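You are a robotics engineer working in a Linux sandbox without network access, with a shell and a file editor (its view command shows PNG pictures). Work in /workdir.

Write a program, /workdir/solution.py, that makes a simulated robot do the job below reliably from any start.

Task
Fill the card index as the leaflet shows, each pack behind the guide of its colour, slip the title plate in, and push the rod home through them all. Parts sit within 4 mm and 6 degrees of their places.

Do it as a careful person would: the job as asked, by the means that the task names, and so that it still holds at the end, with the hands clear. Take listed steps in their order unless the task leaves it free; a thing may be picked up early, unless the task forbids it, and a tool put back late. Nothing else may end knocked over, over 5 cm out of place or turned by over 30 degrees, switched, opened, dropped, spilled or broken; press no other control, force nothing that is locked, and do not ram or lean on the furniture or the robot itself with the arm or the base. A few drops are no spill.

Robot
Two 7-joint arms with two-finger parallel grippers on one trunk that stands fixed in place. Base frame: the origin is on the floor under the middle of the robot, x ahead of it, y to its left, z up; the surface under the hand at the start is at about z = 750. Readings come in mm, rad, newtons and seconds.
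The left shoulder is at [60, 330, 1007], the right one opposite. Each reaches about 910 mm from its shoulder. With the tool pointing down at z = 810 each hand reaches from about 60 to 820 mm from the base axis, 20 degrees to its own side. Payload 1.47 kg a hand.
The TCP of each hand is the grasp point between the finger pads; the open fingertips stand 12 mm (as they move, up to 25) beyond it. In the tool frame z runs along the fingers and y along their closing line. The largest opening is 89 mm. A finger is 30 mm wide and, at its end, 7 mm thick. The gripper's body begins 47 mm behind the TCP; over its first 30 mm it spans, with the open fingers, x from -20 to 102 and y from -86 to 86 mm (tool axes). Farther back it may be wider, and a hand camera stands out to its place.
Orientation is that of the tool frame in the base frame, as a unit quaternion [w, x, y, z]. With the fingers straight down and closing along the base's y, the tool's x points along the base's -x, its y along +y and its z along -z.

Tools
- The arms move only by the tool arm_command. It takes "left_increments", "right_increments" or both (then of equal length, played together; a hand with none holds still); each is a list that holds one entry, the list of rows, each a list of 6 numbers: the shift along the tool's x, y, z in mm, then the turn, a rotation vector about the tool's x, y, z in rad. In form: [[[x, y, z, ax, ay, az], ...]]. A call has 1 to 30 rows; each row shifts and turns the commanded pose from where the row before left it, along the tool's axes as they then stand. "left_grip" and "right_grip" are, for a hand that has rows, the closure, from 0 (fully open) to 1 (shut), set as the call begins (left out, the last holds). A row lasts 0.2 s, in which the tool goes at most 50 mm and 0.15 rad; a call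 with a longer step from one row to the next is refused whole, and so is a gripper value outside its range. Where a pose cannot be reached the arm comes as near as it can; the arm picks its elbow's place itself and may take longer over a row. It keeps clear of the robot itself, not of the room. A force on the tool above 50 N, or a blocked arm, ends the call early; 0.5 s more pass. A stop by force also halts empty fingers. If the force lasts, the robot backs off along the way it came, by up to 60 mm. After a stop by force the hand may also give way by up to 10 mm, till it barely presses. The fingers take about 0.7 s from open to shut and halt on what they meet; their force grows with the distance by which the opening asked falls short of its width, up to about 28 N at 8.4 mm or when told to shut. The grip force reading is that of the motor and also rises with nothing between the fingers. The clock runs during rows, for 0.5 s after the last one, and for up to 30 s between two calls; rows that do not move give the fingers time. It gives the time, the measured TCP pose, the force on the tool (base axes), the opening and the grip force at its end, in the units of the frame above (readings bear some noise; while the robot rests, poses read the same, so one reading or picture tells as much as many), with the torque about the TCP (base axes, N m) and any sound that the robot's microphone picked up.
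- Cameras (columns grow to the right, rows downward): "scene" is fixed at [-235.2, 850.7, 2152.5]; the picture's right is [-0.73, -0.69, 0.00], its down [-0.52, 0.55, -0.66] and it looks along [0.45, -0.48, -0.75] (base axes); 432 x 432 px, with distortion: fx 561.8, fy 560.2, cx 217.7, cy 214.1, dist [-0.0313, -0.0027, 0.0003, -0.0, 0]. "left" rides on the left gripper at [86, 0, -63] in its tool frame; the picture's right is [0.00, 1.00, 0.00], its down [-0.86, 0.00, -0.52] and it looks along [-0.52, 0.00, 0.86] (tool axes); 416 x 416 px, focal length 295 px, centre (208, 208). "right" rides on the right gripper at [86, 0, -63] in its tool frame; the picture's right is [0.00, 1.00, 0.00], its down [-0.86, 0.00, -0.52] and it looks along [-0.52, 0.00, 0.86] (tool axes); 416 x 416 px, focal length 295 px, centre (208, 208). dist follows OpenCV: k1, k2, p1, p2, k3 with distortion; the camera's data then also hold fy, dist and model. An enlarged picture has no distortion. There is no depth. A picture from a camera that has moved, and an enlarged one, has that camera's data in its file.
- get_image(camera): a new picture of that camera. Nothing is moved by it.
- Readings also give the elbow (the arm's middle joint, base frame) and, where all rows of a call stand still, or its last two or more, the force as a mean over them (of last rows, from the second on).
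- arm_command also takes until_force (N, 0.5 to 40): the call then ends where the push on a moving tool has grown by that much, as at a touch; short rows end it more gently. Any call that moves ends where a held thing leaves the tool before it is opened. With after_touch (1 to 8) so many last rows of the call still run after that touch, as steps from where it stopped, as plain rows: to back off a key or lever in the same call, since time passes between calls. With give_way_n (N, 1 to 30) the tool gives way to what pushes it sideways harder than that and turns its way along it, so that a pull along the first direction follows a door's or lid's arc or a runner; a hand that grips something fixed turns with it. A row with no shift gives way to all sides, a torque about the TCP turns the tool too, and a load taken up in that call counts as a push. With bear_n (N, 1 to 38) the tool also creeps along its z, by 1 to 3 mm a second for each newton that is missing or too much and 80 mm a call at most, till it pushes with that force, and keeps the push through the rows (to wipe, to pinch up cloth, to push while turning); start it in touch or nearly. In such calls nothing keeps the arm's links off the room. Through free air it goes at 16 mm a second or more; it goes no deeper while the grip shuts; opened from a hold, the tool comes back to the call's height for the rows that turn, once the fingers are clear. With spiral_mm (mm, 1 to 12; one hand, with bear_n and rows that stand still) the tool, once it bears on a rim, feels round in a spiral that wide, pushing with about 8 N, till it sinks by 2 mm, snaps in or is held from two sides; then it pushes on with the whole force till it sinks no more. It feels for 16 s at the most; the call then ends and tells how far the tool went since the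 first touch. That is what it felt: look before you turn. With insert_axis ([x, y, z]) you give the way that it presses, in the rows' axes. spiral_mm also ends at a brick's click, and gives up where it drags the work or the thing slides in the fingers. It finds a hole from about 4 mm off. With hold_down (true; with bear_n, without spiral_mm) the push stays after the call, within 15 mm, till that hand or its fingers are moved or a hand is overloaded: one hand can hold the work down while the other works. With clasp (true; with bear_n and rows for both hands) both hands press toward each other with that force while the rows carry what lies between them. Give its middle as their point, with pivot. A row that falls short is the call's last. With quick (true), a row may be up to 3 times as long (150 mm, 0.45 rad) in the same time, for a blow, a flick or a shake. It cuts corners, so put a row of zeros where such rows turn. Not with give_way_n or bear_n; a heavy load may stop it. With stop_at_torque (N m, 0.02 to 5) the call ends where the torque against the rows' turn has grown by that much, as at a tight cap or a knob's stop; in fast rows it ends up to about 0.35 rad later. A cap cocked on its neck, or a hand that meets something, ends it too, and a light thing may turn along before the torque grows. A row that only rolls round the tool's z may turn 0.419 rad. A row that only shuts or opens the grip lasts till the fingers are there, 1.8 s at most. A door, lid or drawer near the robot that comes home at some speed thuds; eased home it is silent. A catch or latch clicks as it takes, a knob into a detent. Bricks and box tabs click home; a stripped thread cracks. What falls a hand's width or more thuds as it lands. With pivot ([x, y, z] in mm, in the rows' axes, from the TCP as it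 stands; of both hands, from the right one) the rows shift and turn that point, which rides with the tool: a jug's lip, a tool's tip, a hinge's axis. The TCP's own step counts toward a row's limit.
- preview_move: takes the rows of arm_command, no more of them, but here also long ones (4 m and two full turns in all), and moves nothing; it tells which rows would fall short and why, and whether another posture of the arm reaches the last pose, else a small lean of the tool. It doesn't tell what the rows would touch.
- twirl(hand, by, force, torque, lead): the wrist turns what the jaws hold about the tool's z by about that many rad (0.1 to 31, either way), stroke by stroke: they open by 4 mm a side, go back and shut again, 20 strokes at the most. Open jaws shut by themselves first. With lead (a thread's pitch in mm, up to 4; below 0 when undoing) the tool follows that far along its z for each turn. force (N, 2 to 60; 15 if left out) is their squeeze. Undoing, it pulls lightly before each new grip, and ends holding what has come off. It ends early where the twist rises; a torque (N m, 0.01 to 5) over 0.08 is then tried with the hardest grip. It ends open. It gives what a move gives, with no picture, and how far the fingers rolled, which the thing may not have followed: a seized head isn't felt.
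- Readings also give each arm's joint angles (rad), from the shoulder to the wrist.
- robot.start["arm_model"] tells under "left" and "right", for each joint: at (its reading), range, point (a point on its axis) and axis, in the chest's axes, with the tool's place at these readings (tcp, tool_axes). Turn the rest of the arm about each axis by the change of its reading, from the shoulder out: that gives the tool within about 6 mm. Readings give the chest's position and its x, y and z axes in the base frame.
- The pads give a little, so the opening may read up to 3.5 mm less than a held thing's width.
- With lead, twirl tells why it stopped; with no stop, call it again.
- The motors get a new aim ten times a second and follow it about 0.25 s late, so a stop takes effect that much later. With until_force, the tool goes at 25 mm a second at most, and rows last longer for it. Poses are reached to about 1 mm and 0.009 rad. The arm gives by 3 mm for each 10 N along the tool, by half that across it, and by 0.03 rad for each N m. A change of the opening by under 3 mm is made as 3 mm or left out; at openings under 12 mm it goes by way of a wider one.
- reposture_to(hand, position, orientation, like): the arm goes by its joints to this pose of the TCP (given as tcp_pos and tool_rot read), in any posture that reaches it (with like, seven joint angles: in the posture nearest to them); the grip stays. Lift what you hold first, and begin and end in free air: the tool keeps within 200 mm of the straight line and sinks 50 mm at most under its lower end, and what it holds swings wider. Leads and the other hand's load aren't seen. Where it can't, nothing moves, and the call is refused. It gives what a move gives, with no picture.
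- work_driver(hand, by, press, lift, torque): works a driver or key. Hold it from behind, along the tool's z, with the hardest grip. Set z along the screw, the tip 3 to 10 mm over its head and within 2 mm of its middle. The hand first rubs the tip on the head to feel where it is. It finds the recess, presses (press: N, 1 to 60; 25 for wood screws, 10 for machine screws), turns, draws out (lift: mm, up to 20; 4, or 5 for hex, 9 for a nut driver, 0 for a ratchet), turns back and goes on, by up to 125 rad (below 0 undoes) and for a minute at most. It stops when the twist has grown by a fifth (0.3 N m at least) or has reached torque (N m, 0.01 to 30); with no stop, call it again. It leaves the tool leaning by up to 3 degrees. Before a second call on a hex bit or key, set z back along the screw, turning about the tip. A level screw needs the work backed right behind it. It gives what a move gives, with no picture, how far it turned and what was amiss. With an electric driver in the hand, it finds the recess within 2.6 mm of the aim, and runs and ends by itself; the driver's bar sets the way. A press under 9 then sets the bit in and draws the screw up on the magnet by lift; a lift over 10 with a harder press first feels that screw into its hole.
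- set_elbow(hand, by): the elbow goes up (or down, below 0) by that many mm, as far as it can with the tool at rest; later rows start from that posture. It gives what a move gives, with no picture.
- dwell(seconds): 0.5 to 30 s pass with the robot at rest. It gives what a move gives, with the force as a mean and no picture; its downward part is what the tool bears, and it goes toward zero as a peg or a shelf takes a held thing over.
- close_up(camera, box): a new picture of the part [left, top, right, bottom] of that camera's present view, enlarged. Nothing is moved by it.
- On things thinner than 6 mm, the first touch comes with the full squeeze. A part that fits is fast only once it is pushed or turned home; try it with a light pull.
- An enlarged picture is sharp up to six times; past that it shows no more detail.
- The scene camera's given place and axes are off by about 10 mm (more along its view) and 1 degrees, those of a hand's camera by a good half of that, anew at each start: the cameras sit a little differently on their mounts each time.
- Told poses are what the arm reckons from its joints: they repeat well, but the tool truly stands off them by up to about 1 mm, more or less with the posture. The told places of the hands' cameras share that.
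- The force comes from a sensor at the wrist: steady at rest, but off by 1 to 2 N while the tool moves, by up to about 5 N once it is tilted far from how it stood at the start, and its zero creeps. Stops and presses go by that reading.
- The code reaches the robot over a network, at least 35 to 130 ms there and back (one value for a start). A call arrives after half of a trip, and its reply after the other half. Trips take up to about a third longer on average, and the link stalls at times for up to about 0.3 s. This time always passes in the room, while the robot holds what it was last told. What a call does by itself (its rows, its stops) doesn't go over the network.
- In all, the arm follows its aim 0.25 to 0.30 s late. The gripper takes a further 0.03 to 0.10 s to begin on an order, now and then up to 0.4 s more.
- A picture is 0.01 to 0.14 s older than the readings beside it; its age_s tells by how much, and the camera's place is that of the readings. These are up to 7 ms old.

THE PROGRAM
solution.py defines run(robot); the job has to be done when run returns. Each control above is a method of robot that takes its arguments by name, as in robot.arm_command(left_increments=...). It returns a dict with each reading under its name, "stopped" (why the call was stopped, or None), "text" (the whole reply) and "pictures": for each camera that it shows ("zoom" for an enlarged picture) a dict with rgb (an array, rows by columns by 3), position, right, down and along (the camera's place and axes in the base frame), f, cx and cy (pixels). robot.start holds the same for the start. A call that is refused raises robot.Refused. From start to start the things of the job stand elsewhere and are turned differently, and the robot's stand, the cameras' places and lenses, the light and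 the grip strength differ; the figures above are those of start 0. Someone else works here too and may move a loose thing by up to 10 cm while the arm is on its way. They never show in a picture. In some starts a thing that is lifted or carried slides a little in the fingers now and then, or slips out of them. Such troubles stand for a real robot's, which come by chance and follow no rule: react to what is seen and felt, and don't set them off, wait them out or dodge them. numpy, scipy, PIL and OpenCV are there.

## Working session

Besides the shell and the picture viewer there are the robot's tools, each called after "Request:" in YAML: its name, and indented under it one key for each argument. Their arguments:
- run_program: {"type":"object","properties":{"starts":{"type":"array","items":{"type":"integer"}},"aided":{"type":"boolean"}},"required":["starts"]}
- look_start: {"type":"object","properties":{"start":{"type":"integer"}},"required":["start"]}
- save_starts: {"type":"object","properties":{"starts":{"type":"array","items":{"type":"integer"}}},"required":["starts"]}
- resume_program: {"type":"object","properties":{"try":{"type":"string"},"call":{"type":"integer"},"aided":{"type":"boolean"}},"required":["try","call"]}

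Start 0 reads:
time_s: 0.0
left_tcp_pos: [439.9, 143.9, 1039.6]
left_tool_rot: [0.001, 0.0, 1.0, 0.0]
left_ft_force: [0.0, 0.0, 0.0]
left_moment: [0.0, 0.0, 0.0]
left_grip_width: 88.8
left_gripper_force: 0.1
left_joint angles: [0.709, -0.195, -0.229, 2.037, -0.047, 1.295, -2.646]
left_elbow: [62.0, 344.0, 1303.9]
right_tcp_pos: [410.9, -213.1, 1022.2]
right_tool_rot: [0.001, -0.001, 1.0, 0.0]
right_ft_force: [0.0, 0.0, 0.0]
right_moment: [0.0, 0.0, 0.0]
right_grip_width: 88.8
right_gripper_force: 0.2
right_joint angles: [1.372, -0.604, -0.834, 2.225, -0.443, 1.37, -2.414]
right_elbow: [71.1, -472.1, 1268.0]
chest position: [-0.1, 0.0, 1007.0]
chest axes: [[1.0, 0.0004, 0.0], [-0.0004, 1.0, 0.0], [0.0, 0.0, 1.0]]
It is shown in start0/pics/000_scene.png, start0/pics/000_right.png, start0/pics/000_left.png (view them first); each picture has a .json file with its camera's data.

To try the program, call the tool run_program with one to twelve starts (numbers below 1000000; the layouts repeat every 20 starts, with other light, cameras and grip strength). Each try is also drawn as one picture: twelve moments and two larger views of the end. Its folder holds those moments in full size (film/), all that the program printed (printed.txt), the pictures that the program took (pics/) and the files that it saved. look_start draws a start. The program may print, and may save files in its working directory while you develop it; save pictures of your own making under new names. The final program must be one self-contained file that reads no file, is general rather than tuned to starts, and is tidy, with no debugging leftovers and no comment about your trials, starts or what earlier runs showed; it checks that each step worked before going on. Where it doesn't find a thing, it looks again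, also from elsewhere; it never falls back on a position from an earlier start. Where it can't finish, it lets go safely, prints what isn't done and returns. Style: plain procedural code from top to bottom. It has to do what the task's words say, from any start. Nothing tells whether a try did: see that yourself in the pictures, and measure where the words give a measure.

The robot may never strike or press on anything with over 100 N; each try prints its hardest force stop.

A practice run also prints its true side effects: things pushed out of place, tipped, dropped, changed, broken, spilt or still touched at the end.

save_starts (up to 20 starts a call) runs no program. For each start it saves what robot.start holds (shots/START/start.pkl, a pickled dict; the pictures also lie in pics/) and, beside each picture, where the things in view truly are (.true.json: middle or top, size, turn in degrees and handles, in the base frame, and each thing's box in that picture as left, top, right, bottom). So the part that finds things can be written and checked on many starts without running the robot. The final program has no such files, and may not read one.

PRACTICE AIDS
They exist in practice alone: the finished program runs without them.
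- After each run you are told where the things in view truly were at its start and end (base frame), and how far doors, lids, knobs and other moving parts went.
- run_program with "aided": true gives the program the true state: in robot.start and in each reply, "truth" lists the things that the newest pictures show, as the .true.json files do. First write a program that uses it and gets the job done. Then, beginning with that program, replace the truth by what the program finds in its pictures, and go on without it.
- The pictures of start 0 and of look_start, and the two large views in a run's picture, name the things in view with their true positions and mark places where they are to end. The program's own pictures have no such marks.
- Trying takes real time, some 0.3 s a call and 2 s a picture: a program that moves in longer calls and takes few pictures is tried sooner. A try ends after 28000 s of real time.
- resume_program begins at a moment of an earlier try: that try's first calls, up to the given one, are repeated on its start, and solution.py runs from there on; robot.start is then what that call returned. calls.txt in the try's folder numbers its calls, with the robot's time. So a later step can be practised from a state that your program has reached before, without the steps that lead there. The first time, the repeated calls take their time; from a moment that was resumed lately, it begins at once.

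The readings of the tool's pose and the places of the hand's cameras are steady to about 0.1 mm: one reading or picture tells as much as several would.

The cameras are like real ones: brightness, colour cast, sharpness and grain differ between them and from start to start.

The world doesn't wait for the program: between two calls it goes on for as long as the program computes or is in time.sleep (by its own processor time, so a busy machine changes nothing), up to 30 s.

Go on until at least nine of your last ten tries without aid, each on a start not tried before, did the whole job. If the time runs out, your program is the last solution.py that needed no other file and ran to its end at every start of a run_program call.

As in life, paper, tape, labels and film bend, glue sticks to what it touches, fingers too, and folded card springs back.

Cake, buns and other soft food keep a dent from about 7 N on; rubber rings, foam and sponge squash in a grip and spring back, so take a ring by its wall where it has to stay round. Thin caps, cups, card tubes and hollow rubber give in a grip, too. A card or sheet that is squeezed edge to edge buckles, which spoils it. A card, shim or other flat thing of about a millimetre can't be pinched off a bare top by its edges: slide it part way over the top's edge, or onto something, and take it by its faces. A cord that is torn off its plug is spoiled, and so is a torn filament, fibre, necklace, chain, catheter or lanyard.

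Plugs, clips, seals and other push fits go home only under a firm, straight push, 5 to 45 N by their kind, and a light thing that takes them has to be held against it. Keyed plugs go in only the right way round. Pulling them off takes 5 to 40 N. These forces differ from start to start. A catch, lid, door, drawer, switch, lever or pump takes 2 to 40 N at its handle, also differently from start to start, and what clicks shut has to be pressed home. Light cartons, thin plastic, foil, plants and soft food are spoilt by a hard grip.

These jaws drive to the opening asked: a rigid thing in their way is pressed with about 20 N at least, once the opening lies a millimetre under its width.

```bash
cd /workdir && ls -laR . | head -50 && cat start0/pics/*.json
```

```text
.:
total 16
drwxr-xr-x  4 agent agent 4096 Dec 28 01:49 .
drwxr-xr-x 22 root  root  4096 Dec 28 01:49 ..
drwxr-xr-x  2 agent agent 4096 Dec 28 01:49 pics
drwxr-xr-x  3 agent agent 4096 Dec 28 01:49 start0

./pics:
total 8
drwxr-xr-x 2 agent agent 4096 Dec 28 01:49 .
drwxr-xr-x 4 agent agent 4096 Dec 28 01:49 ..

./start0:
total 12
drwxr-xr-x 3 agent agent 4096 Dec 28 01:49 .
drwxr-xr-x 4 agent agent 4096 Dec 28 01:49 ..
drwxr-xr-x 2 agent agent 4096 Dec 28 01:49 pics

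./start0/pics:
total 696
drwxr-xr-x 2 agent agent   4096 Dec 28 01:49 .
drwxr-xr-x 3 agent agent   4096 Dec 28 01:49 ..
-rw-r--r-- 1 agent agent    191 Jan  1  1970 000_left.json
-rw-r--r-- 1 agent agent 208088 Jan  1  1970 000_left.png
-rw-r--r-- 1 agent agent    192 Jan  1  1970 000_right.json
-rw-r--r-- 1 agent agent 227470 Jan  1  1970 000_right.png
-rw-r--r-- 1 agent agent    275 Jan  1  1970 000_scene.json
-rw-r--r-- 1 agent agent 250517 Jan  1  1970 000_scene.png
{"position": [354.5, 143.1, 1104.2], "right": [0.0013, 1.0, 0.0008], "down": [0.854, -0.0016, 0.5202], "along": [0.5202, 0.0001, -0.854], "f": 294.7, "cx": 208.0, "cy": 208.0, "age_s": 0.026}{"position": [324.5, -211.8, 1085.5], "right": [-0.0003, 1.0, 0.0003], "down": [0.8548, 0.0001, 0.519], "along": [0.519, 0.0004, -0.8548], "f": 294.7, "cx": 208.0, "cy": 208.0, "age_s": 0.022}{"position": [-235.2, 850.7, 2152.5], "right": [-0.7258, -0.6879, 0.0], "down": [-0.5189, 0.5475, -0.6565], "along": [0.4516, -0.4765, -0.7543], "f": 561.8, "cx": 217.7, "cy": 214.1, "fy": 560.2, "dist": [-0.0313, -0.0027, 0.0003, -0.0, 0], "model": "radial", "age_s": 0.033}
```

View /workdir/start0/pics/000_scene.png

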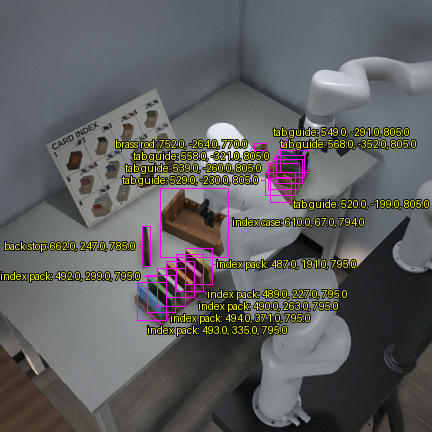

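View /workdir/start0/pics/000_right.png

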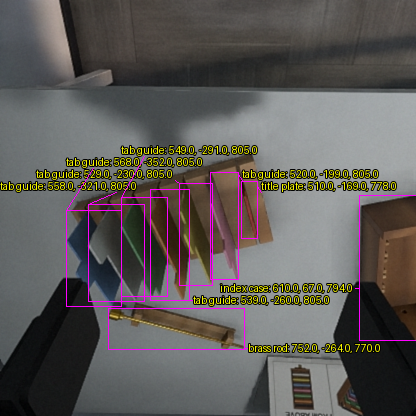

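View /workdir/start0/pics/000_left.png

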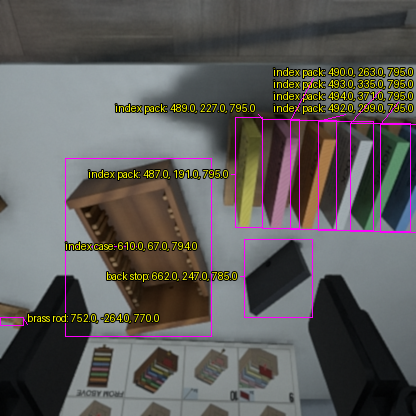

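Request:
save_starts:
  starts: [0,1,2,3,4,5,6,7,8,9,10,11,12,13,14,15,16,17,18,19]

```text
shots/0: start.pkl, pics/000_scene.true.json, pics/000_right.true.json, pics/000_left.true.json
shots/1: start.pkl, pics/000_scene.true.json, pics/000_right.true.json, pics/000_left.true.json
shots/2: start.pkl, pics/000_scene.true.json, pics/000_right.true.json, pics/000_left.true.json
shots/3: start.pkl, pics/000_scene.true.json, pics/000_right.true.json, pics/000_left.true.json
shots/4: start.pkl, pics/000_scene.true.json, pics/000_right.true.json, pics/000_left.true.json
shots/5: start.pkl, pics/000_scene.true.json, pics/000_right.true.json, pics/000_left.true.json
shots/6: start.pkl, pics/000_scene.true.json, pics/000_right.true.json, pics/000_left.true.json
shots/7: start.pkl, pics/000_scene.true.json, pics/000_right.true.json, pics/000_left.true.json
shots/8: start.pkl, pics/000_scene.true.json, pics/000_right.true.json, pics/000_left.true.json
shots/9: start.pkl, pics/000_scene.true.json, pics/000_right.true.json, pics/000_left.true.json
shots/10: start.pkl, pics/000_scene.true.json, pics/000_right.true.json, pics/000_left.true.json
shots/11: start.pkl, pics/000_scene.true.json, pics/000_right.true.json, pics/000_left.true.json
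shots/12: start.pkl, pics/000_scene.true.json, pics/000_right.true.json, pics/000_left.true.json
shots/13: start.pkl, pics/000_scene.true.json, pics/000_right.true.json, pics/000_left.true.json
shots/14: start.pkl, pics/000_scene.true.json, pics/000_right.true.json, pics/000_left.true.json
shots/15: start.pkl, pics/000_scene.true.json, pics/000_right.true.json, pics/000_left.true.json
shots/16: start.pkl, pics/000_scene.true.json, pics/000_right.true.json, pics/000_left.true.json
shots/17: start.pkl, pics/000_scene.true.json, pics/000_right.true.json, pics/000_left.true.json
shots/18: start.pkl, pics/000_scene.true.json, pics/000_right.true.json, pics/000_left.true.json
shots/19: start.pkl, pics/000_scene.true.json, pics/000_right.true.json, pics/000_left.true.json
```

```bash
cd /workdir && ls -R shots | head -40; nproc; free -g; python3 -c "import cv2, numpy, scipy, PIL, sys; print(cv2.__version__, numpy.__version__, scipy.__version__, PIL.__version__, sys.version)"; pip list 2>/dev/null
```

```text
shots:
0
1
10
11
12
13
14
15
16
17
18
19
2
3
4
5
6
7
8
9

shots/0:
pics
start.pkl

shots/0/pics:
000_left.json
000_left.png
000_left.true.json
000_right.json
000_right.png
000_right.true.json
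000_scene.json
000_scene.png
000_scene.true.json

shots/1:
pics
start.pkl
2
               total        used        free      shared  buff/cache   available
Mem:               3           0           3           0           0           3
Swap:              0           0           0
4.12.0 2.3.5 1.16.1 12.3.0 3.13.15 (main, Aug  5 2026, 12:25:43) [GCC 15.3.0]
```

```bash
cd /workdir && python3 -c "
import json,pickle
for c in ['scene','left']:
    d=json.load(open(f'shots/0/pics/000_{c}.true.json'))
    print(type(d))
    if isinstance(d,dict):
        for k,v in d.items():
            if isinstance(v,list):
                for x in v: print(k,x)
            else: print(k,v)
    else:
        for x in d: print(x)
s=pickle.load(open('shots/0/start.pkl','rb'))
for k,v in s.items():
    if k!='pictures': print(k,':',v)
    else:
        for c,p in v.items(): print(c,{a:(b if a!='rgb' else b.shape) for a,b in p.items()})
"
```

```text
<class 'dict'>
time_s 0.0
things {'name': 'index case', 'centre': [610.0, 67.0, 794.0], 'size': [123.0, 220.0, 88.0], 'yaw': 104.0, 'tilt': 0, 'foot_top_z': [750.0, 838.0], 'box': [160, 188, 228, 257]}
things {'name': 'index pack', 'centre': [492.0, 299.0, 795.0], 'size': [105.0, 12.0, 74.0], 'yaw': -2.0, 'tilt': 0, 'foot_top_z': [758.0, 832.0], 'box': [157, 268, 185, 306]}
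things {'name': 'tab guide', 'centre': [558.0, -321.0, 805.0], 'size': [105.0, 2.0, 94.0], 'yaw': 17.0, 'tilt': 0, 'foot_top_z': [758.0, 852.0], 'box': [276, 155, 304, 177]}
things {'name': 'index pack', 'centre': [487.0, 191.0, 795.0], 'size': [105.0, 12.0, 74.0], 'yaw': -2.0, 'tilt': 0, 'foot_top_z': [758.0, 832.0], 'box': [185, 248, 212, 284]}
things {'name': 'tab guide', 'centre': [529.0, -230.0, 805.0], 'size': [105.0, 2.0, 94.0], 'yaw': 17.0, 'tilt': 0, 'foot_top_z': [758.0, 852.0], 'box': [265, 172, 295, 195]}
things {'name': 'index pack', 'centre': [494.0, 371.0, 795.0], 'size': [105.0, 12.0, 74.0], 'yaw': -2.0, 'tilt': 0, 'foot_top_z': [758.0, 832.0], 'box': [137, 282, 166, 320]}
things {'name': 'tab guide', 'centre': [568.0, -352.0, 805.0], 'size': [105.0, 2.0, 94.0], 'yaw': 17.0, 'tilt': 0, 'foot_top_z': [758.0, 852.0], 'box': [280, 150, 309, 172]}
things {'name': 'index pack', 'centre': [489.0, 227.0, 795.0], 'size': [105.0, 12.0, 74.0], 'yaw': -2.0, 'tilt': 0, 'foot_top_z': [758.0, 832.0], 'box': [176, 254, 203, 291]}
things {'name': 'tab guide', 'centre': [520.0, -199.0, 805.0], 'size': [105.0, 2.0, 94.0], 'yaw': 17.0, 'tilt': 0, 'foot_top_z': [758.0, 852.0], 'box': [270, 178, 291, 202]}
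things {'name': 'index pack', 'centre': [493.0, 335.0, 795.0], 'size': [105.0, 12.0, 74.0], 'yaw': -2.0, 'tilt': 0, 'foot_top_z': [758.0, 832.0], 'box': [147, 275, 175, 312]}
things {'name': 'tab guide', 'centre': [549.0, -291.0, 805.0], 'size': [105.0, 2.0, 94.0], 'yaw': 17.0, 'tilt': 0, 'foot_top_z': [758.0, 852.0], 'box': [273, 159, 302, 183]}
things {'name': 'index pack', 'centre': [490.0, 263.0, 795.0], 'size': [105.0, 12.0, 74.0], 'yaw': -2.0, 'tilt': 0, 'foot_top_z': [758.0, 832.0], 'box': [166, 261, 194, 297]}
things {'name': 'tab guide', 'centre': [539.0, -260.0, 805.0], 'size': [105.0, 2.0, 94.0], 'yaw': 17.0, 'tilt': 0, 'foot_top_z': [758.0, 852.0], 'box': [268, 163, 299, 189]}
things {'name': 'back stop', 'centre': [662.0, 247.0, 785.0], 'size': [105.0, 14.0, 70.0], 'yaw': -39.0, 'tilt': 0, 'foot_top_z': [750.0, 820.0], 'box': [142, 226, 150, 266]}
things {'name': 'title plate', 'centre': [510.0, -169.0, 778.0], 'size': [60.0, 2.0, 40.0], 'yaw': 17.0, 'tilt': 0, 'foot_top_z': [758.0, 798.0]}
things {'name': 'brass rod', 'centre': [752.0, -264.0, 770.0], 'size': [18.0, 235.0, 18.0], 'yaw': -21.0, 'tilt': 15, 'foot_top_z': [759.0, 781.0], 'box': [254, 143, 267, 150]}
<class 'dict'>
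time_s 0.0
things {'name': 'index case', 'centre': [610.0, 67.0, 794.0], 'size': [123.0, 220.0, 88.0], 'yaw': 104.0, 'tilt': 0, 'foot_top_z': [750.0, 838.0], 'box': [65, 158, 211, 336]}
things {'name': 'index pack', 'centre': [492.0, 299.0, 795.0], 'size': [105.0, 12.0, 74.0], 'yaw': -2.0, 'tilt': 0, 'foot_top_z': [758.0, 832.0], 'box': [318, 121, 373, 230]}
things {'name': 'tab guide', 'centre': [558.0, -321.0, 805.0], 'size': [105.0, 2.0, 94.0], 'yaw': 17.0, 'tilt': 0, 'foot_top_z': [758.0, 852.0]}
things {'name': 'index pack', 'centre': [487.0, 191.0, 795.0], 'size': [105.0, 12.0, 74.0], 'yaw': -2.0, 'tilt': 0, 'foot_top_z': [758.0, 832.0], 'box': [235, 117, 262, 227]}
things {'name': 'tab guide', 'centre': [529.0, -230.0, 805.0], 'size': [105.0, 2.0, 94.0], 'yaw': 17.0, 'tilt': 0, 'foot_top_z': [758.0, 852.0]}
things {'name': 'index pack', 'centre': [494.0, 371.0, 795.0], 'size': [105.0, 12.0, 74.0], 'yaw': -2.0, 'tilt': 0, 'foot_top_z': [758.0, 832.0], 'box': [380, 124, 416, 232]}
things {'name': 'tab guide', 'centre': [568.0, -352.0, 805.0], 'size': [105.0, 2.0, 94.0], 'yaw': 17.0, 'tilt': 0, 'foot_top_z': [758.0, 852.0]}
things {'name': 'index pack', 'centre': [489.0, 227.0, 795.0], 'size': [105.0, 12.0, 74.0], 'yaw': -2.0, 'tilt': 0, 'foot_top_z': [758.0, 832.0], 'box': [262, 119, 299, 228]}
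things {'name': 'tab guide', 'centre': [520.0, -199.0, 805.0], 'size': [105.0, 2.0, 94.0], 'yaw': 17.0, 'tilt': 0, 'foot_top_z': [758.0, 852.0]}
things {'name': 'index pack', 'centre': [493.0, 335.0, 795.0], 'size': [105.0, 12.0, 74.0], 'yaw': -2.0, 'tilt': 0, 'foot_top_z': [758.0, 832.0], 'box': [350, 123, 410, 231]}
things {'name': 'tab guide', 'centre': [549.0, -291.0, 805.0], 'size': [105.0, 2.0, 94.0], 'yaw': 17.0, 'tilt': 0, 'foot_top_z': [758.0, 852.0]}
things {'name': 'index pack', 'centre': [490.0, 263.0, 795.0], 'size': [105.0, 12.0, 74.0], 'yaw': -2.0, 'tilt': 0, 'foot_top_z': [758.0, 832.0], 'box': [290, 120, 336, 229]}
things {'name': 'tab guide', 'centre': [539.0, -260.0, 805.0], 'size': [105.0, 2.0, 94.0], 'yaw': 17.0, 'tilt': 0, 'foot_top_z': [758.0, 852.0]}
things {'name': 'back stop', 'centre': [662.0, 247.0, 785.0], 'size': [105.0, 14.0, 70.0], 'yaw': -39.0, 'tilt': 0, 'foot_top_z': [750.0, 820.0], 'box': [244, 239, 312, 317]}
things {'name': 'title plate', 'centre': [510.0, -169.0, 778.0], 'size': [60.0, 2.0, 40.0], 'yaw': 17.0, 'tilt': 0, 'foot_top_z': [758.0, 798.0]}
things {'name': 'brass rod', 'centre': [752.0, -264.0, 770.0], 'size': [18.0, 235.0, 18.0], 'yaw': -21.0, 'tilt': 15, 'foot_top_z': [759.0, 781.0], 'box': [0, 317, 23, 325]}
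stopped : None
text : time_s: 0.0
left_tcp_pos: [439.9, 143.9, 1039.6]
left_tool_rot: [0.001, 0.0, 1.0, 0.0]
left_ft_force: [0.0, 0.0, 0.0]
left_moment: [0.0, 0.0, 0.0]
left_grip_width: 88.8
left_gripper_force: 0.1
left_joint angles: [0.709, -0.195, -0.229, 2.037, -0.047, 1.295, -2.646]
left_elbow: [62.0, 344.0, 1303.9]
right_tcp_pos: [410.9, -213.1, 1022.2]
right_tool_rot: [0.001, -0.001, 1.0, 0.0]
right_ft_force: [0.0, 0.0, 0.0]
right_moment: [0.0, 0.0, 0.0]
right_grip_width: 88.8
right_gripper_force: 0.2
right_joint angles: [1.372, -0.604, -0.834, 2.225, -0.443, 1.37, -2.414]
right_elbow: [71.1, -472.1, 1268.0]
chest position: [-0.1, 0.0, 1007.0]
chest axes: [[1.0, 0.0004, 0.0], [-0.0004, 1.0, 0.0], [0.0, 0.0, 1.0]]
time_s : 0.0
left_tcp_pos : [439.9, 143.9, 1039.6]
left_tool_rot : [0.001, 0.0, 1.0, 0.0]
left_ft_force : [0.0, 0.0, 0.0]
left_moment : [0.0, 0.0, 0.0]
left_grip_width : 88.8
left_gripper_force : 0.1
left_joint angles : [0.709, -0.195, -0.229, 2.037, -0.047, 1.295, -2.646]
left_elbow : [62.0, 344.0, 1303.9]
right_tcp_pos : [410.9, -213.1, 1022.2]
right_tool_rot : [0.001, -0.001, 1.0, 0.0]
right_ft_force : [0.0, 0.0, 0.0]
right_moment : [0.0, 0.0, 0.0]
right_grip_width : 88.8
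right_gripper_force : 0.2
right_joint angles : [1.372, -0.604, -0.834, 2.225, -0.443, 1.37, -2.414]
right_elbow : [71.1, -472.1, 1268.0]
chest position : [-0.1, 0.0, 1007.0]
chest axes : [[1.0, 0.0004, 0.0], [-0.0004, 1.0, 0.0], [0.0, 0.0, 1.0]]
scene {'position': array([-235.2,  850.7, 2152.5]), 'right': array([-0.7258, -0.6879,  0.    ]), 'down': array([-0.5189,  0.5475, -0.6565]), 'along': array([ 0.4516, -0.4765, -0.7543]), 'f': 561.8, 'cx': 217.7, 'cy': 214.1, 'fy': 560.2, 'dist': array([-0.0313, -0.0027,  0.0003, -0.    ,  0.    ]), 'model': 'radial', 'age_s': 0.033, 'rgb': (432, 432, 3)}
right {'position': array([ 324.5, -211.8, 1085.5]), 'right': array([-3.e-04,  1.e+00,  3.e-04]), 'down': array([8.548e-01, 1.000e-04, 5.190e-01]), 'along': array([ 5.190e-01,  4.000e-04, -8.548e-01]), 'f': 294.7, 'cx': 208.0, 'cy': 208.0, 'age_s': 0.022, 'rgb': (416, 416, 3)}
left {'position': array([ 354.5,  143.1, 1104.2]), 'right': array([1.3e-03, 1.0e+00, 8.0e-04]), 'down': array([ 0.854 , -0.0016,  0.5202]), 'along': array([ 5.202e-01,  1.000e-04, -8.540e-01]), 'f': 294.7, 'cx': 208.0, 'cy': 208.0, 'age_s': 0.026, 'rgb': (416, 416, 3)}
arm_model : {'left': {'at': [0.70843, -0.19618, -0.22881, 2.03628, -0.04782, 1.29503, -2.6454], 'range': [[-3.05433, 3.05433], [-2.02458, 2.05949], [-3.05433, 3.05433], [-0.05236, 3.15905], [-3.05433, 3.05433], [-1.65806, 3.10669], [-3.05433, 3.05433]], 'point': [[60.0, 330.0, 0.0], [60.0, 330.0, 0.0], [16.6, 367.2, 287.4], [62.5, 343.6, 297.3], [372.5, 179.7, 279.2], [372.5, 179.7, 279.2], [439.6, 143.6, 182.4]], 'axis': [[0.0, 0.0, -1.0], [0.6506, 0.7594, 0.0], [0.148, -0.1268, -0.9808], [0.4648, 0.8843, -0.0442], [-0.8465, 0.4584, 0.2706], [0.4766, 0.8791, 0.0018], [-0.0025, -0.0007, 1.0]], 'slides': [False, False, False, False, False, False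, False], 'tcp': [439.9, 143.7, 32.6], 'tool_axes': [[-1.0, 0.0007, -0.0025], [0.0007, 1.0, 0.0007], [0.0025, 0.0007, -1.0]]}, 'right': {'at': [1.37218, -0.60319, -0.83339, 2.22477, -0.44331, 1.37043, -2.41309], 'range': [[-3.05433, 3.05433], [-2.02458, 2.05949], [-3.05433, 3.05433], [-0.05236, 3.15905], [-3.05433, 3.05433], [-1.65806, 3.10669], [-3.05433, 3.05433]], 'point': [[60.0, -330.0, 0.0], [60.0, -330.0, 0.0], [27.2, -492.9, 241.3], [71.0, -472.1, 261.3], [353.8, -263.9, 262.0], [353.8, -263.9, 262.0], [410.5, -213.2, 165.1]], 'axis': [[0.0, 0.0, 1.0], [-0.9803, 0.1973, 0.0], [-0.1119, -0.5561, 0.8236], [-0.5388, 0.7303, 0.4199], [0.7307, 0.6532, -0.1984], [-0.6665, 0.7455, -0.0007], [0.0009, -0.0001, -1.0]], 'slides': [False, False, False, False, False, False, False], 'tcp': [410.7, -213.2, 15.3], 'tool_axes': [[-1.0, -0.0011, -0.0009], [-0.0011, 1.0, -0.0001], [0.0009, -0.0001, -1.0]]}}
```

```bash
cd /workdir && mkdir -p v && python3 -c "
from PIL import Image
for g in range(2):
    M=Image.new('RGB',(432*4,432*3))
    for i in range(10):
        im=Image.open(f'shots/{g*10+i}/pics/000_scene.png')
        M.paste(im,((i%4)*432,(i//4)*432))
    M.save(f'v/scenes{g}.png')
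"
```

```text
(no output)
```

View /workdir/v/scenes0.png

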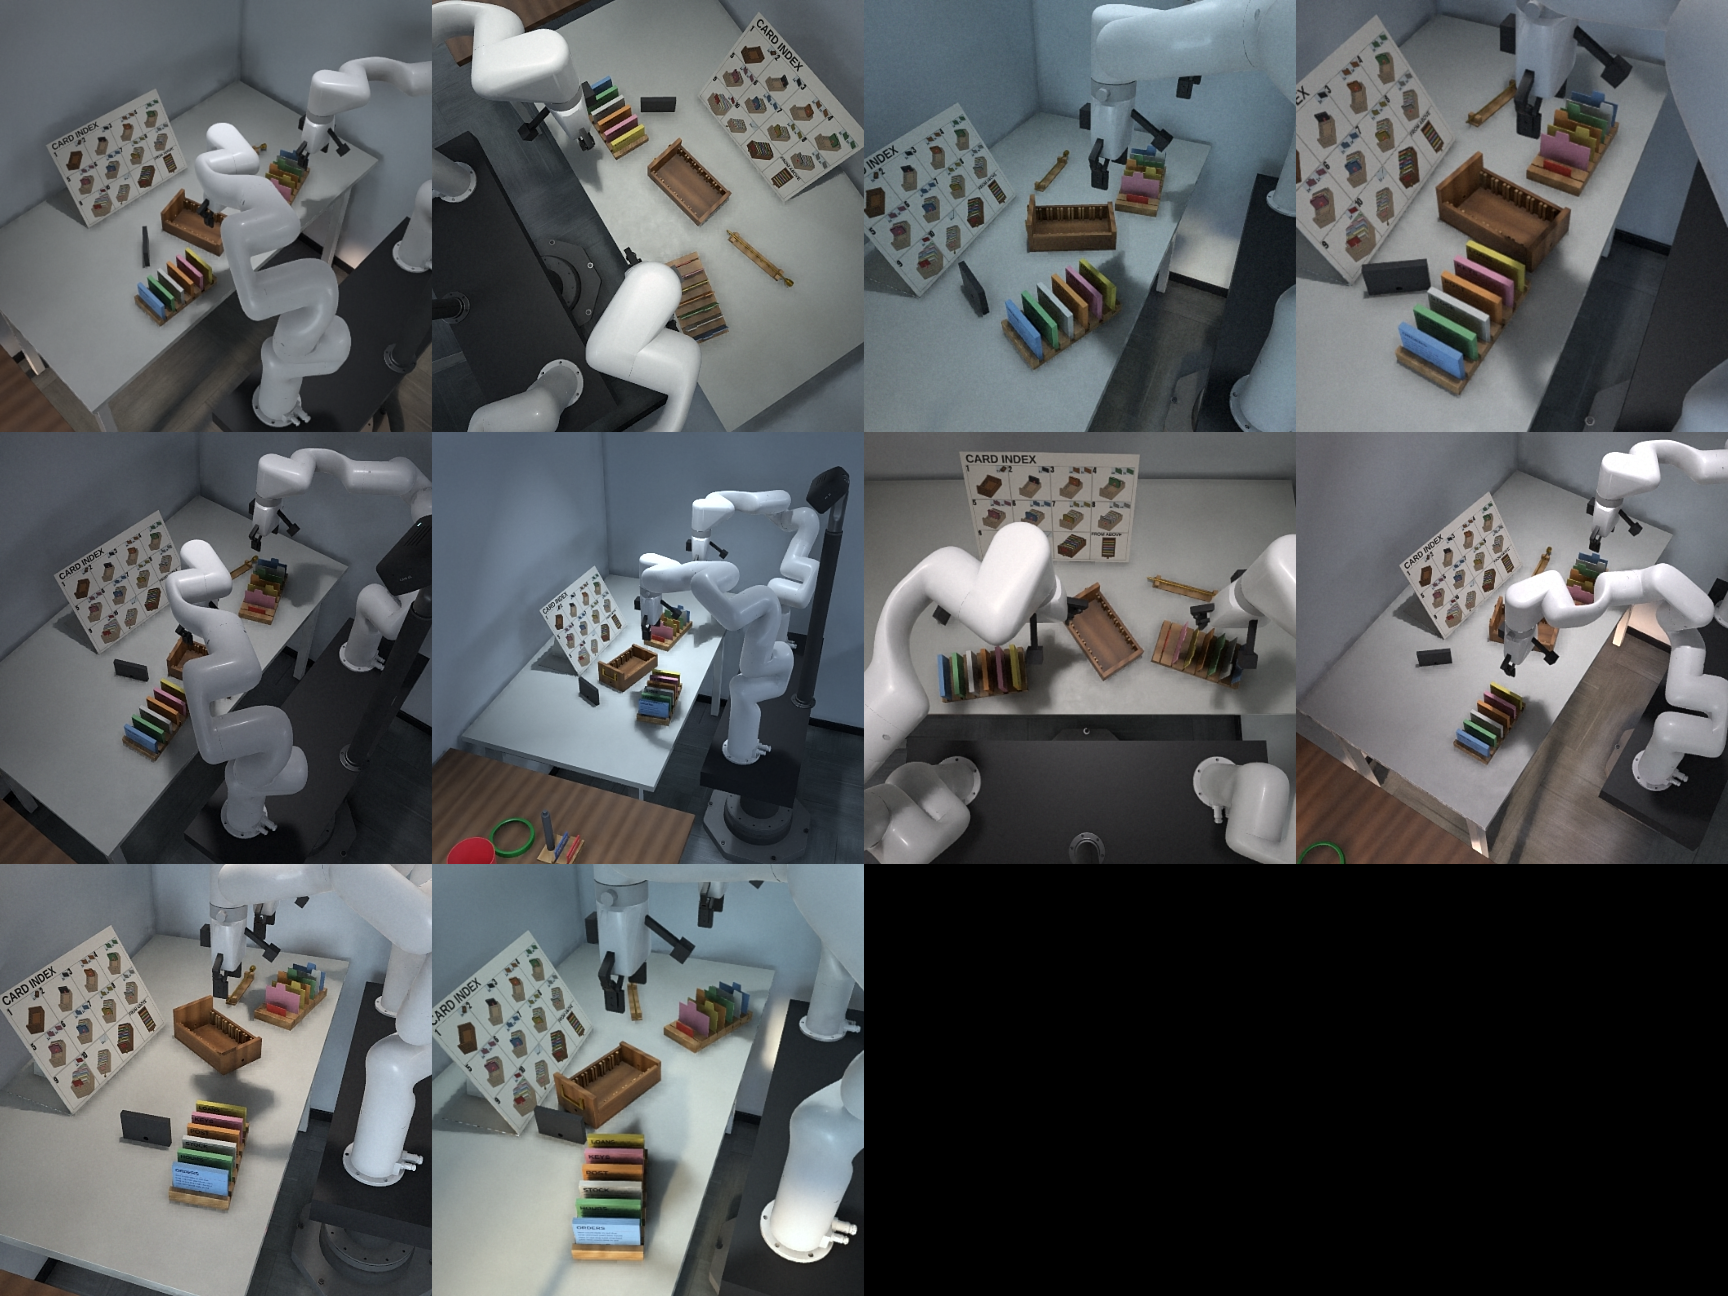

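```bash
cd /workdir && python3 -c "
import json,pickle
for s in range(20):
    seen={}
    for c in ['scene','left','right']:
        d=json.load(open(f'shots/{s}/pics/000_{c}.true.json'))
        for x in d['things']:
            seen[(x['name'],tuple(x['centre']))]=x
    st=pickle.load(open(f'shots/{s}/start.pkl','rb'))
    print('START',s,st['left_tcp_pos'],st['right_tcp_pos'],st['chest position'], st['pictures']['scene']['position'])
    L=sorted(seen.values(),key=lambda x:(x['name'],x['centre'][1]))
    out={}
    for x in L: out.setdefault(x['name'],[]).append(x)
    for n,v in out.items():
        print('   ',n,len(v),v[0]['size'],v[0]['yaw'],v[0]['foot_top_z'],[tuple(int(a) for a in x['centre'][:2]) for x in ([v[0],v[-1]] if len(v)>1 else v)])
"
```

```text
START 0 [439.9, 143.9, 1039.6] [410.9, -213.1, 1022.2] [-0.1, 0.0, 1007.0] [-235.2  850.7 2152.5]
    back stop 1 [105.0, 14.0, 70.0] -39.0 [750.0, 820.0] [(662, 247)]
    brass rod 1 [18.0, 235.0, 18.0] -21.0 [759.0, 781.0] [(752, -264)]
    index case 1 [123.0, 220.0, 88.0] 104.0 [750.0, 838.0] [(610, 67)]
    index pack 6 [105.0, 12.0, 74.0] -2.0 [758.0, 832.0] [(487, 191), (494, 371)]
    tab guide 6 [105.0, 2.0, 94.0] 17.0 [758.0, 852.0] [(568, -352), (520, -199)]
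    title plate 1 [60.0, 2.0, 40.0] 17.0 [758.0, 798.0] [(510, -169)]
START 1 [439.2, 145.4, 1052.8] [397.9, -237.1, 1076.6] [0.0, -0.0, 1007.0] [ 391.5 -233.8 1822.4]
    back stop 1 [105.0, 14.0, 70.0] -30.0 [750.0, 820.0] [(698, 215)]
    brass rod 1 [18.0, 235.0, 18.0] 18.0 [759.0, 781.0] [(705, -320)]
    index case 1 [123.0, 220.0, 88.0] -167.0 [750.0, 838.0] [(645, -36)]
    index pack 6 [105.0, 12.0, 74.0] 2.0 [758.0, 832.0] [(563, 161), (558, 341)]
    tab guide 6 [105.0, 2.0, 94.0] -10.0 [758.0, 852.0] [(469, -415), (497, -257)]
    title plate 1 [60.0, 2.0, 40.0] -10.0 [758.0, 798.0] [(502, -225)]
START 2 [436.2, 155.0, 1033.0] [365.5, -140.2, 1107.4] [0.1, -0.0, 1006.9] [ 203.3  776.5 1443.7]
    back stop 1 [105.0, 14.0, 70.0] -29.0 [750.0, 820.0] [(663, 343)]
    brass rod 1 [18.0, 235.0, 18.0] 3.0 [759.0, 781.0] [(750, -167)]
    index case 1 [123.0, 220.0, 88.0] 117.0 [750.0, 838.0] [(568, 66)]
    index pack 6 [105.0, 12.0, 74.0] -26.0 [758.0, 832.0] [(424, 234), (505, 395)]
    tab guide 6 [105.0, 2.0, 94.0] 10.0 [758.0, 852.0] [(482, -295), (456, -137)]
    title plate 1 [60.0, 2.0, 40.0] 10.0 [758.0, 798.0] [(450, -106)]
START 3 [388.6, 47.0, 1082.2] [554.1, -351.7, 1028.8] [-0.1, -0.1, 1006.9] [ 186.4  609.5 1534.2]
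    back stop 1 [105.0, 14.0, 70.0] 30.0 [750.0, 820.0] [(571, 203)]
    brass rod 1 [18.0, 235.0, 18.0] -12.0 [759.0, 781.0] [(636, -342)]
    index case 1 [123.0, 220.0, 88.0] 77.0 [750.0, 838.0] [(472, -3)]
    index pack 6 [105.0, 12.0, 74.0] -7.0 [758.0, 832.0] [(427, 127), (448, 306)]
    tab guide 6 [105.0, 2.0, 94.0] -3.0 [758.0, 852.0] [(408, -344), (417, -185)]
    title plate 1 [60.0, 2.0, 40.0] -3.0 [758.0, 798.0] [(419, -153)]
START 4 [378.3, 101.6, 1092.0] [451.0, -325.6, 1049.7] [0.0, 0.1, 1006.9] [-194.3  810.5 2236.1]
    back stop 1 [105.0, 14.0, 70.0] 21.0 [750.0, 820.0] [(598, 172)]
    brass rod 1 [18.0, 235.0, 18.0] -14.0 [759.0, 781.0] [(597, -377)]
    index case 1 [123.0, 220.0, 88.0] 102.0 [750.0, 838.0] [(422, 20)]
    index pack 6 [105.0, 12.0, 74.0] 5.0 [758.0, 832.0] [(427, 159), (411, 338)]
    tab guide 6 [105.0, 2.0, 94.0] 18.0 [758.0, 852.0] [(479, -447), (430, -295)]
    title plate 1 [60.0, 2.0, 40.0] 18.0 [758.0, 798.0] [(420, -264)]
START 5 [444.5, 129.7, 1018.6] [380.5, -263.7, 1078.6] [-0.1, 0.2, 1007.1] [-117.3 1691.4 2052. ]
    back stop 1 [105.0, 14.0, 70.0] -29.0 [750.0, 820.0] [(646, 252)]
    brass rod 1 [18.0, 235.0, 18.0] 5.0 [759.0, 781.0] [(644, -399)]
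    index case 1 [123.0, 220.0, 88.0] 162.0 [750.0, 838.0] [(567, 61)]
    index pack 6 [105.0, 12.0, 74.0] 5.0 [758.0, 832.0] [(396, 107), (381, 287)]
    tab guide 6 [105.0, 2.0, 94.0] -10.0 [758.0, 852.0] [(488, -351), (515, -194)]
    title plate 1 [60.0, 2.0, 40.0] -10.0 [758.0, 798.0] [(520, -162)]
START 6 [381.9, 86.8, 1106.0] [379.8, -264.2, 1081.3] [0.2, -0.0, 1007.0] [ 139.7    7.9 1846.1]
    back stop 1 [105.0, 14.0, 70.0] -23.0 [750.0, 820.0] [(520, 372)]
    brass rod 1 [18.0, 235.0, 18.0] -16.0 [759.0, 781.0] [(570, -279)]
    index case 1 [123.0, 220.0, 88.0] 124.0 [750.0, 838.0] [(441, -33)]
    index pack 6 [105.0, 12.0, 74.0] 8.0 [758.0, 832.0] [(344, 181), (318, 359)]
    tab guide 6 [105.0, 2.0, 94.0] -19.0 [758.0, 852.0] [(355, -389), (407, -238)]
    title plate 1 [60.0, 2.0, 40.0] -19.0 [758.0, 798.0] [(417, -208)]
START 7 [500.2, 363.5, 1024.5] [493.7, -90.3, 1090.0] [-0.1, 0.1, 1007.2] [  99.5 1040.4 2290.4]
    back stop 1 [105.0, 14.0, 70.0] 39.0 [750.0, 820.0] [(805, 373)]
    brass rod 1 [18.0, 235.0, 18.0] 8.0 [759.0, 781.0] [(719, -125)]
    index case 1 [123.0, 220.0, 88.0] 107.0 [750.0, 838.0] [(625, 120)]
    index pack 6 [105.0, 12.0, 74.0] 1.0 [758.0, 832.0] [(535, 376), (533, 556)]
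    tab guide 6 [105.0, 2.0, 94.0] 10.0 [758.0, 852.0] [(560, -233), (532, -75)]
    title plate 1 [60.0, 2.0, 40.0] 10.0 [758.0, 798.0] [(527, -43)]
START 8 [431.3, 167.5, 1016.8] [434.0, -160.5, 1008.6] [-0.1, 0.1, 1007.1] [ 116.1 1194.4 1599.8]
    back stop 1 [105.0, 14.0, 70.0] 4.0 [750.0, 820.0] [(527, 423)]
    brass rod 1 [18.0, 235.0, 18.0] -3.0 [759.0, 781.0] [(521, -269)]
    index case 1 [123.0, 220.0, 88.0] 56.0 [750.0, 838.0] [(498, 44)]
    index pack 6 [105.0, 12.0, 74.0] 6.0 [758.0, 832.0] [(384, 354), (366, 534)]
    tab guide 6 [105.0, 2.0, 94.0] -16.0 [758.0, 852.0] [(328, -312), (370, -157)]
    title plate 1 [60.0, 2.0, 40.0] -16.0 [758.0, 798.0] [(379, -127)]
START 9 [408.6, 217.2, 1090.9] [359.8, -154.6, 1090.9] [-0.0, 0.1, 1006.9] [ 143.8  840.3 1487.4]
    back stop 1 [105.0, 14.0, 70.0] 1.0 [750.0, 820.0] [(545, 275)]
    brass rod 1 [18.0, 235.0, 18.0] 26.0 [759.0, 781.0] [(598, -275)]
    index case 1 [123.0, 220.0, 88.0] 158.0 [750.0, 838.0] [(506, 116)]
    index pack 6 [105.0, 12.0, 74.0] 18.0 [758.0, 832.0] [(407, 305), (351, 476)]
    tab guide 6 [105.0, 2.0, 94.0] -28.0 [758.0, 852.0] [(312, -307), (387, -165)]
    title plate 1 [60.0, 2.0, 40.0] -28.0 [758.0, 798.0] [(402, -137)]
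START 10 [438.4, 149.2, 1034.4] [412.8, -208.8, 1093.9] [0.1, 0.0, 1007.0] [ 384.4  131.2 1799.2]
    back stop 1 [105.0, 14.0, 70.0] -19.0 [750.0, 820.0] [(738, 263)]
    brass rod 1 [18.0, 235.0, 18.0] -1.0 [759.0, 781.0] [(737, -241)]
    index case 1 [123.0, 220.0, 88.0] -92.0 [750.0, 838.0] [(594, -15)]
    index pack 6 [105.0, 12.0, 74.0] 11.0 [758.0, 832.0] [(532, 185), (499, 362)]
    tab guide 6 [105.0, 2.0, 94.0] 35.0 [758.0, 852.0] [(620, -391), (529, -259)]
    title plate 1 [60.0, 2.0, 40.0] 35.0 [758.0, 798.0] [(511, -233)]
START 11 [425.4, 181.1, 1048.7] [355.2, -165.5, 1105.7] [0.1, 0.1, 1006.9] [-189.2  827.3 2296.6]
    back stop 1 [105.0, 14.0, 70.0] -40.0 [750.0, 820.0] [(721, 202)]
    brass rod 1 [18.0, 235.0, 18.0] -2.0 [759.0, 781.0] [(793, -325)]
    index case 1 [123.0, 220.0, 88.0] -34.0 [750.0, 838.0] [(672, -26)]
    index pack 6 [105.0, 12.0, 74.0] 32.0 [758.0, 832.0] [(574, 254), (480, 407)]
    tab guide 6 [105.0, 2.0, 94.0] 4.0 [758.0, 852.0] [(480, -246), (469, -86)]
    title plate 1 [60.0, 2.0, 40.0] 4.0 [758.0, 798.0] [(467, -55)]
START 12 [449.6, 108.7, 1055.9] [252.4, -552.0, 1078.9] [-0.2, -0.1, 1007.1] [  78.9  617.1 2058. ]
    back stop 1 [105.0, 14.0, 70.0] -18.0 [750.0, 820.0] [(869, 300)]
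    brass rod 1 [18.0, 235.0, 18.0] 0.0 [759.0, 781.0] [(780, -335)]
    index case 1 [123.0, 220.0, 88.0] -89.0 [750.0, 838.0] [(634, -3)]
    index pack 6 [105.0, 12.0, 74.0] 8.0 [758.0, 832.0] [(614, 243), (587, 421)]
    tab guide 6 [105.0, 2.0, 94.0] 24.0 [758.0, 852.0] [(684, -406), (619, -260)]
    title plate 1 [60.0, 2.0, 40.0] 24.0 [758.0, 798.0] [(606, -230)]
START 13 [356.3, 163.0, 1094.1] [375.8, -111.4, 1068.8] [-0.1, 0.0, 1006.9] [ 377.4  949.8 1934.7]
    back stop 1 [105.0, 14.0, 70.0] 12.0 [750.0, 820.0] [(809, 425)]
    brass rod 1 [18.0, 235.0, 18.0] 33.0 [759.0, 781.0] [(807, -212)]
    index case 1 [123.0, 220.0, 88.0] -54.0 [750.0, 838.0] [(701, 67)]
    index pack 6 [105.0, 12.0, 74.0] 16.0 [758.0, 832.0] [(583, 359), (533, 532)]
    tab guide 6 [105.0, 2.0, 94.0] 23.0 [758.0, 852.0] [(655, -354), (592, -207)]
    title plate 1 [60.0, 2.0, 40.0] 23.0 [758.0, 798.0] [(579, -177)]
START 14 [372.2, 121.3, 1093.9] [418.2, -198.0, 1022.1] [-0.0, -0.1, 1006.9] [ 335.3 -525.  1697.8]
    back stop 1 [105.0, 14.0, 70.0] -26.0 [750.0, 820.0] [(686, 268)]
    brass rod 1 [18.0, 235.0, 18.0] 18.0 [759.0, 781.0] [(626, -307)]
    index case 1 [123.0, 220.0, 88.0] 134.0 [750.0, 838.0] [(565, 36)]
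    index pack 6 [105.0, 12.0, 74.0] -26.0 [758.0, 832.0] [(426, 233), (506, 394)]
    tab guide 6 [105.0, 2.0, 94.0] -6.0 [758.0, 852.0] [(481, -406), (497, -247)]
    title plate 1 [60.0, 2.0, 40.0] -6.0 [758.0, 798.0] [(500, -215)]
START 15 [369.5, 129.5, 1097.1] [371.0, -127.0, 1087.7] [0.0, -0.1, 1007.1] [ 126.6 -503.4 1693.5]
    back stop 1 [105.0, 14.0, 70.0] -16.0 [750.0, 820.0] [(710, 279)]
    brass rod 1 [18.0, 235.0, 18.0] 12.0 [759.0, 781.0] [(676, -326)]
    index case 1 [123.0, 220.0, 88.0] 59.0 [750.0, 838.0] [(589, 75)]
    index pack 6 [105.0, 12.0, 74.0] -21.0 [758.0, 832.0] [(425, 296), (489, 465)]
    tab guide 6 [105.0, 2.0, 94.0] -21.0 [758.0, 852.0] [(481, -285), (539, -136)]
    title plate 1 [60.0, 2.0, 40.0] -21.0 [758.0, 798.0] [(550, -106)]
START 16 [442.9, 131.9, 1014.2] [408.3, -216.8, 1049.0] [-0.1, 0.0, 1006.9] [ 144.7 1042.  1779.1]
    back stop 1 [105.0, 14.0, 70.0] -37.0 [750.0, 820.0] [(697, 244)]
    brass rod 1 [18.0, 235.0, 18.0] 16.0 [759.0, 781.0] [(703, -324)]
    index case 1 [123.0, 220.0, 88.0] -4.0 [750.0, 838.0] [(522, 62)]
    index pack 6 [105.0, 12.0, 74.0] 4.0 [758.0, 832.0] [(529, 309), (516, 488)]
    tab guide 6 [105.0, 2.0, 94.0] 4.0 [758.0, 852.0] [(430, -345), (418, -186)]
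    title plate 1 [60.0, 2.0, 40.0] 4.0 [758.0, 798.0] [(416, -154)]
START 17 [433.3, 162.8, 1070.5] [278.7, -526.4, 1108.0] [-0.1, -0.1, 1007.0] [ 520.1  808.7 1553.4]
    back stop 1 [105.0, 14.0, 70.0] 34.0 [750.0, 820.0] [(735, 352)]
    brass rod 1 [18.0, 235.0, 18.0] 7.0 [759.0, 781.0] [(778, -158)]
    index case 1 [123.0, 220.0, 88.0] 88.0 [750.0, 838.0] [(699, 99)]
    index pack 6 [105.0, 12.0, 74.0] 7.0 [758.0, 832.0] [(577, 272), (555, 451)]
    tab guide 6 [105.0, 2.0, 94.0] 1.0 [758.0, 852.0] [(625, -344), (623, -184)]
    title plate 1 [60.0, 2.0, 40.0] 1.0 [758.0, 798.0] [(623, -152)]
START 18 [405.9, 222.6, 1027.4] [435.8, -155.4, 1012.0] [0.2, 0.2, 1007.0] [ 327.4  843.1 1428.3]
    back stop 1 [105.0, 14.0, 70.0] 22.0 [750.0, 820.0] [(791, 294)]
    brass rod 1 [18.0, 235.0, 18.0] -17.0 [759.0, 781.0] [(675, -183)]
    index case 1 [123.0, 220.0, 88.0] 86.0 [750.0, 838.0] [(576, 142)]
    index pack 6 [105.0, 12.0, 74.0] 26.0 [758.0, 832.0] [(497, 271), (418, 433)]
    tab guide 6 [105.0, 2.0, 94.0] 3.0 [758.0, 852.0] [(419, -371), (410, -211)]
    title plate 1 [60.0, 2.0, 40.0] 3.0 [758.0, 798.0] [(408, -179)]
START 19 [382.2, 86.8, 1061.4] [415.3, -270.4, 1087.1] [0.0, 0.1, 1006.9] [ 266.3  146.  1817.7]
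    back stop 1 [105.0, 14.0, 70.0] -13.0 [750.0, 820.0] [(644, 267)]
    brass rod 1 [18.0, 235.0, 18.0] -10.0 [759.0, 781.0] [(692, -388)]
    index case 1 [123.0, 220.0, 88.0] -97.0 [750.0, 838.0] [(514, -52)]
    index pack 6 [105.0, 12.0, 74.0] -4.0 [758.0, 832.0] [(468, 139), (482, 318)]
    tab guide 6 [105.0, 2.0, 94.0] 8.0 [758.0, 852.0] [(541, -440), (518, -282)]
    title plate 1 [60.0, 2.0, 40.0] 8.0 [758.0, 798.0] [(514, -250)]
```

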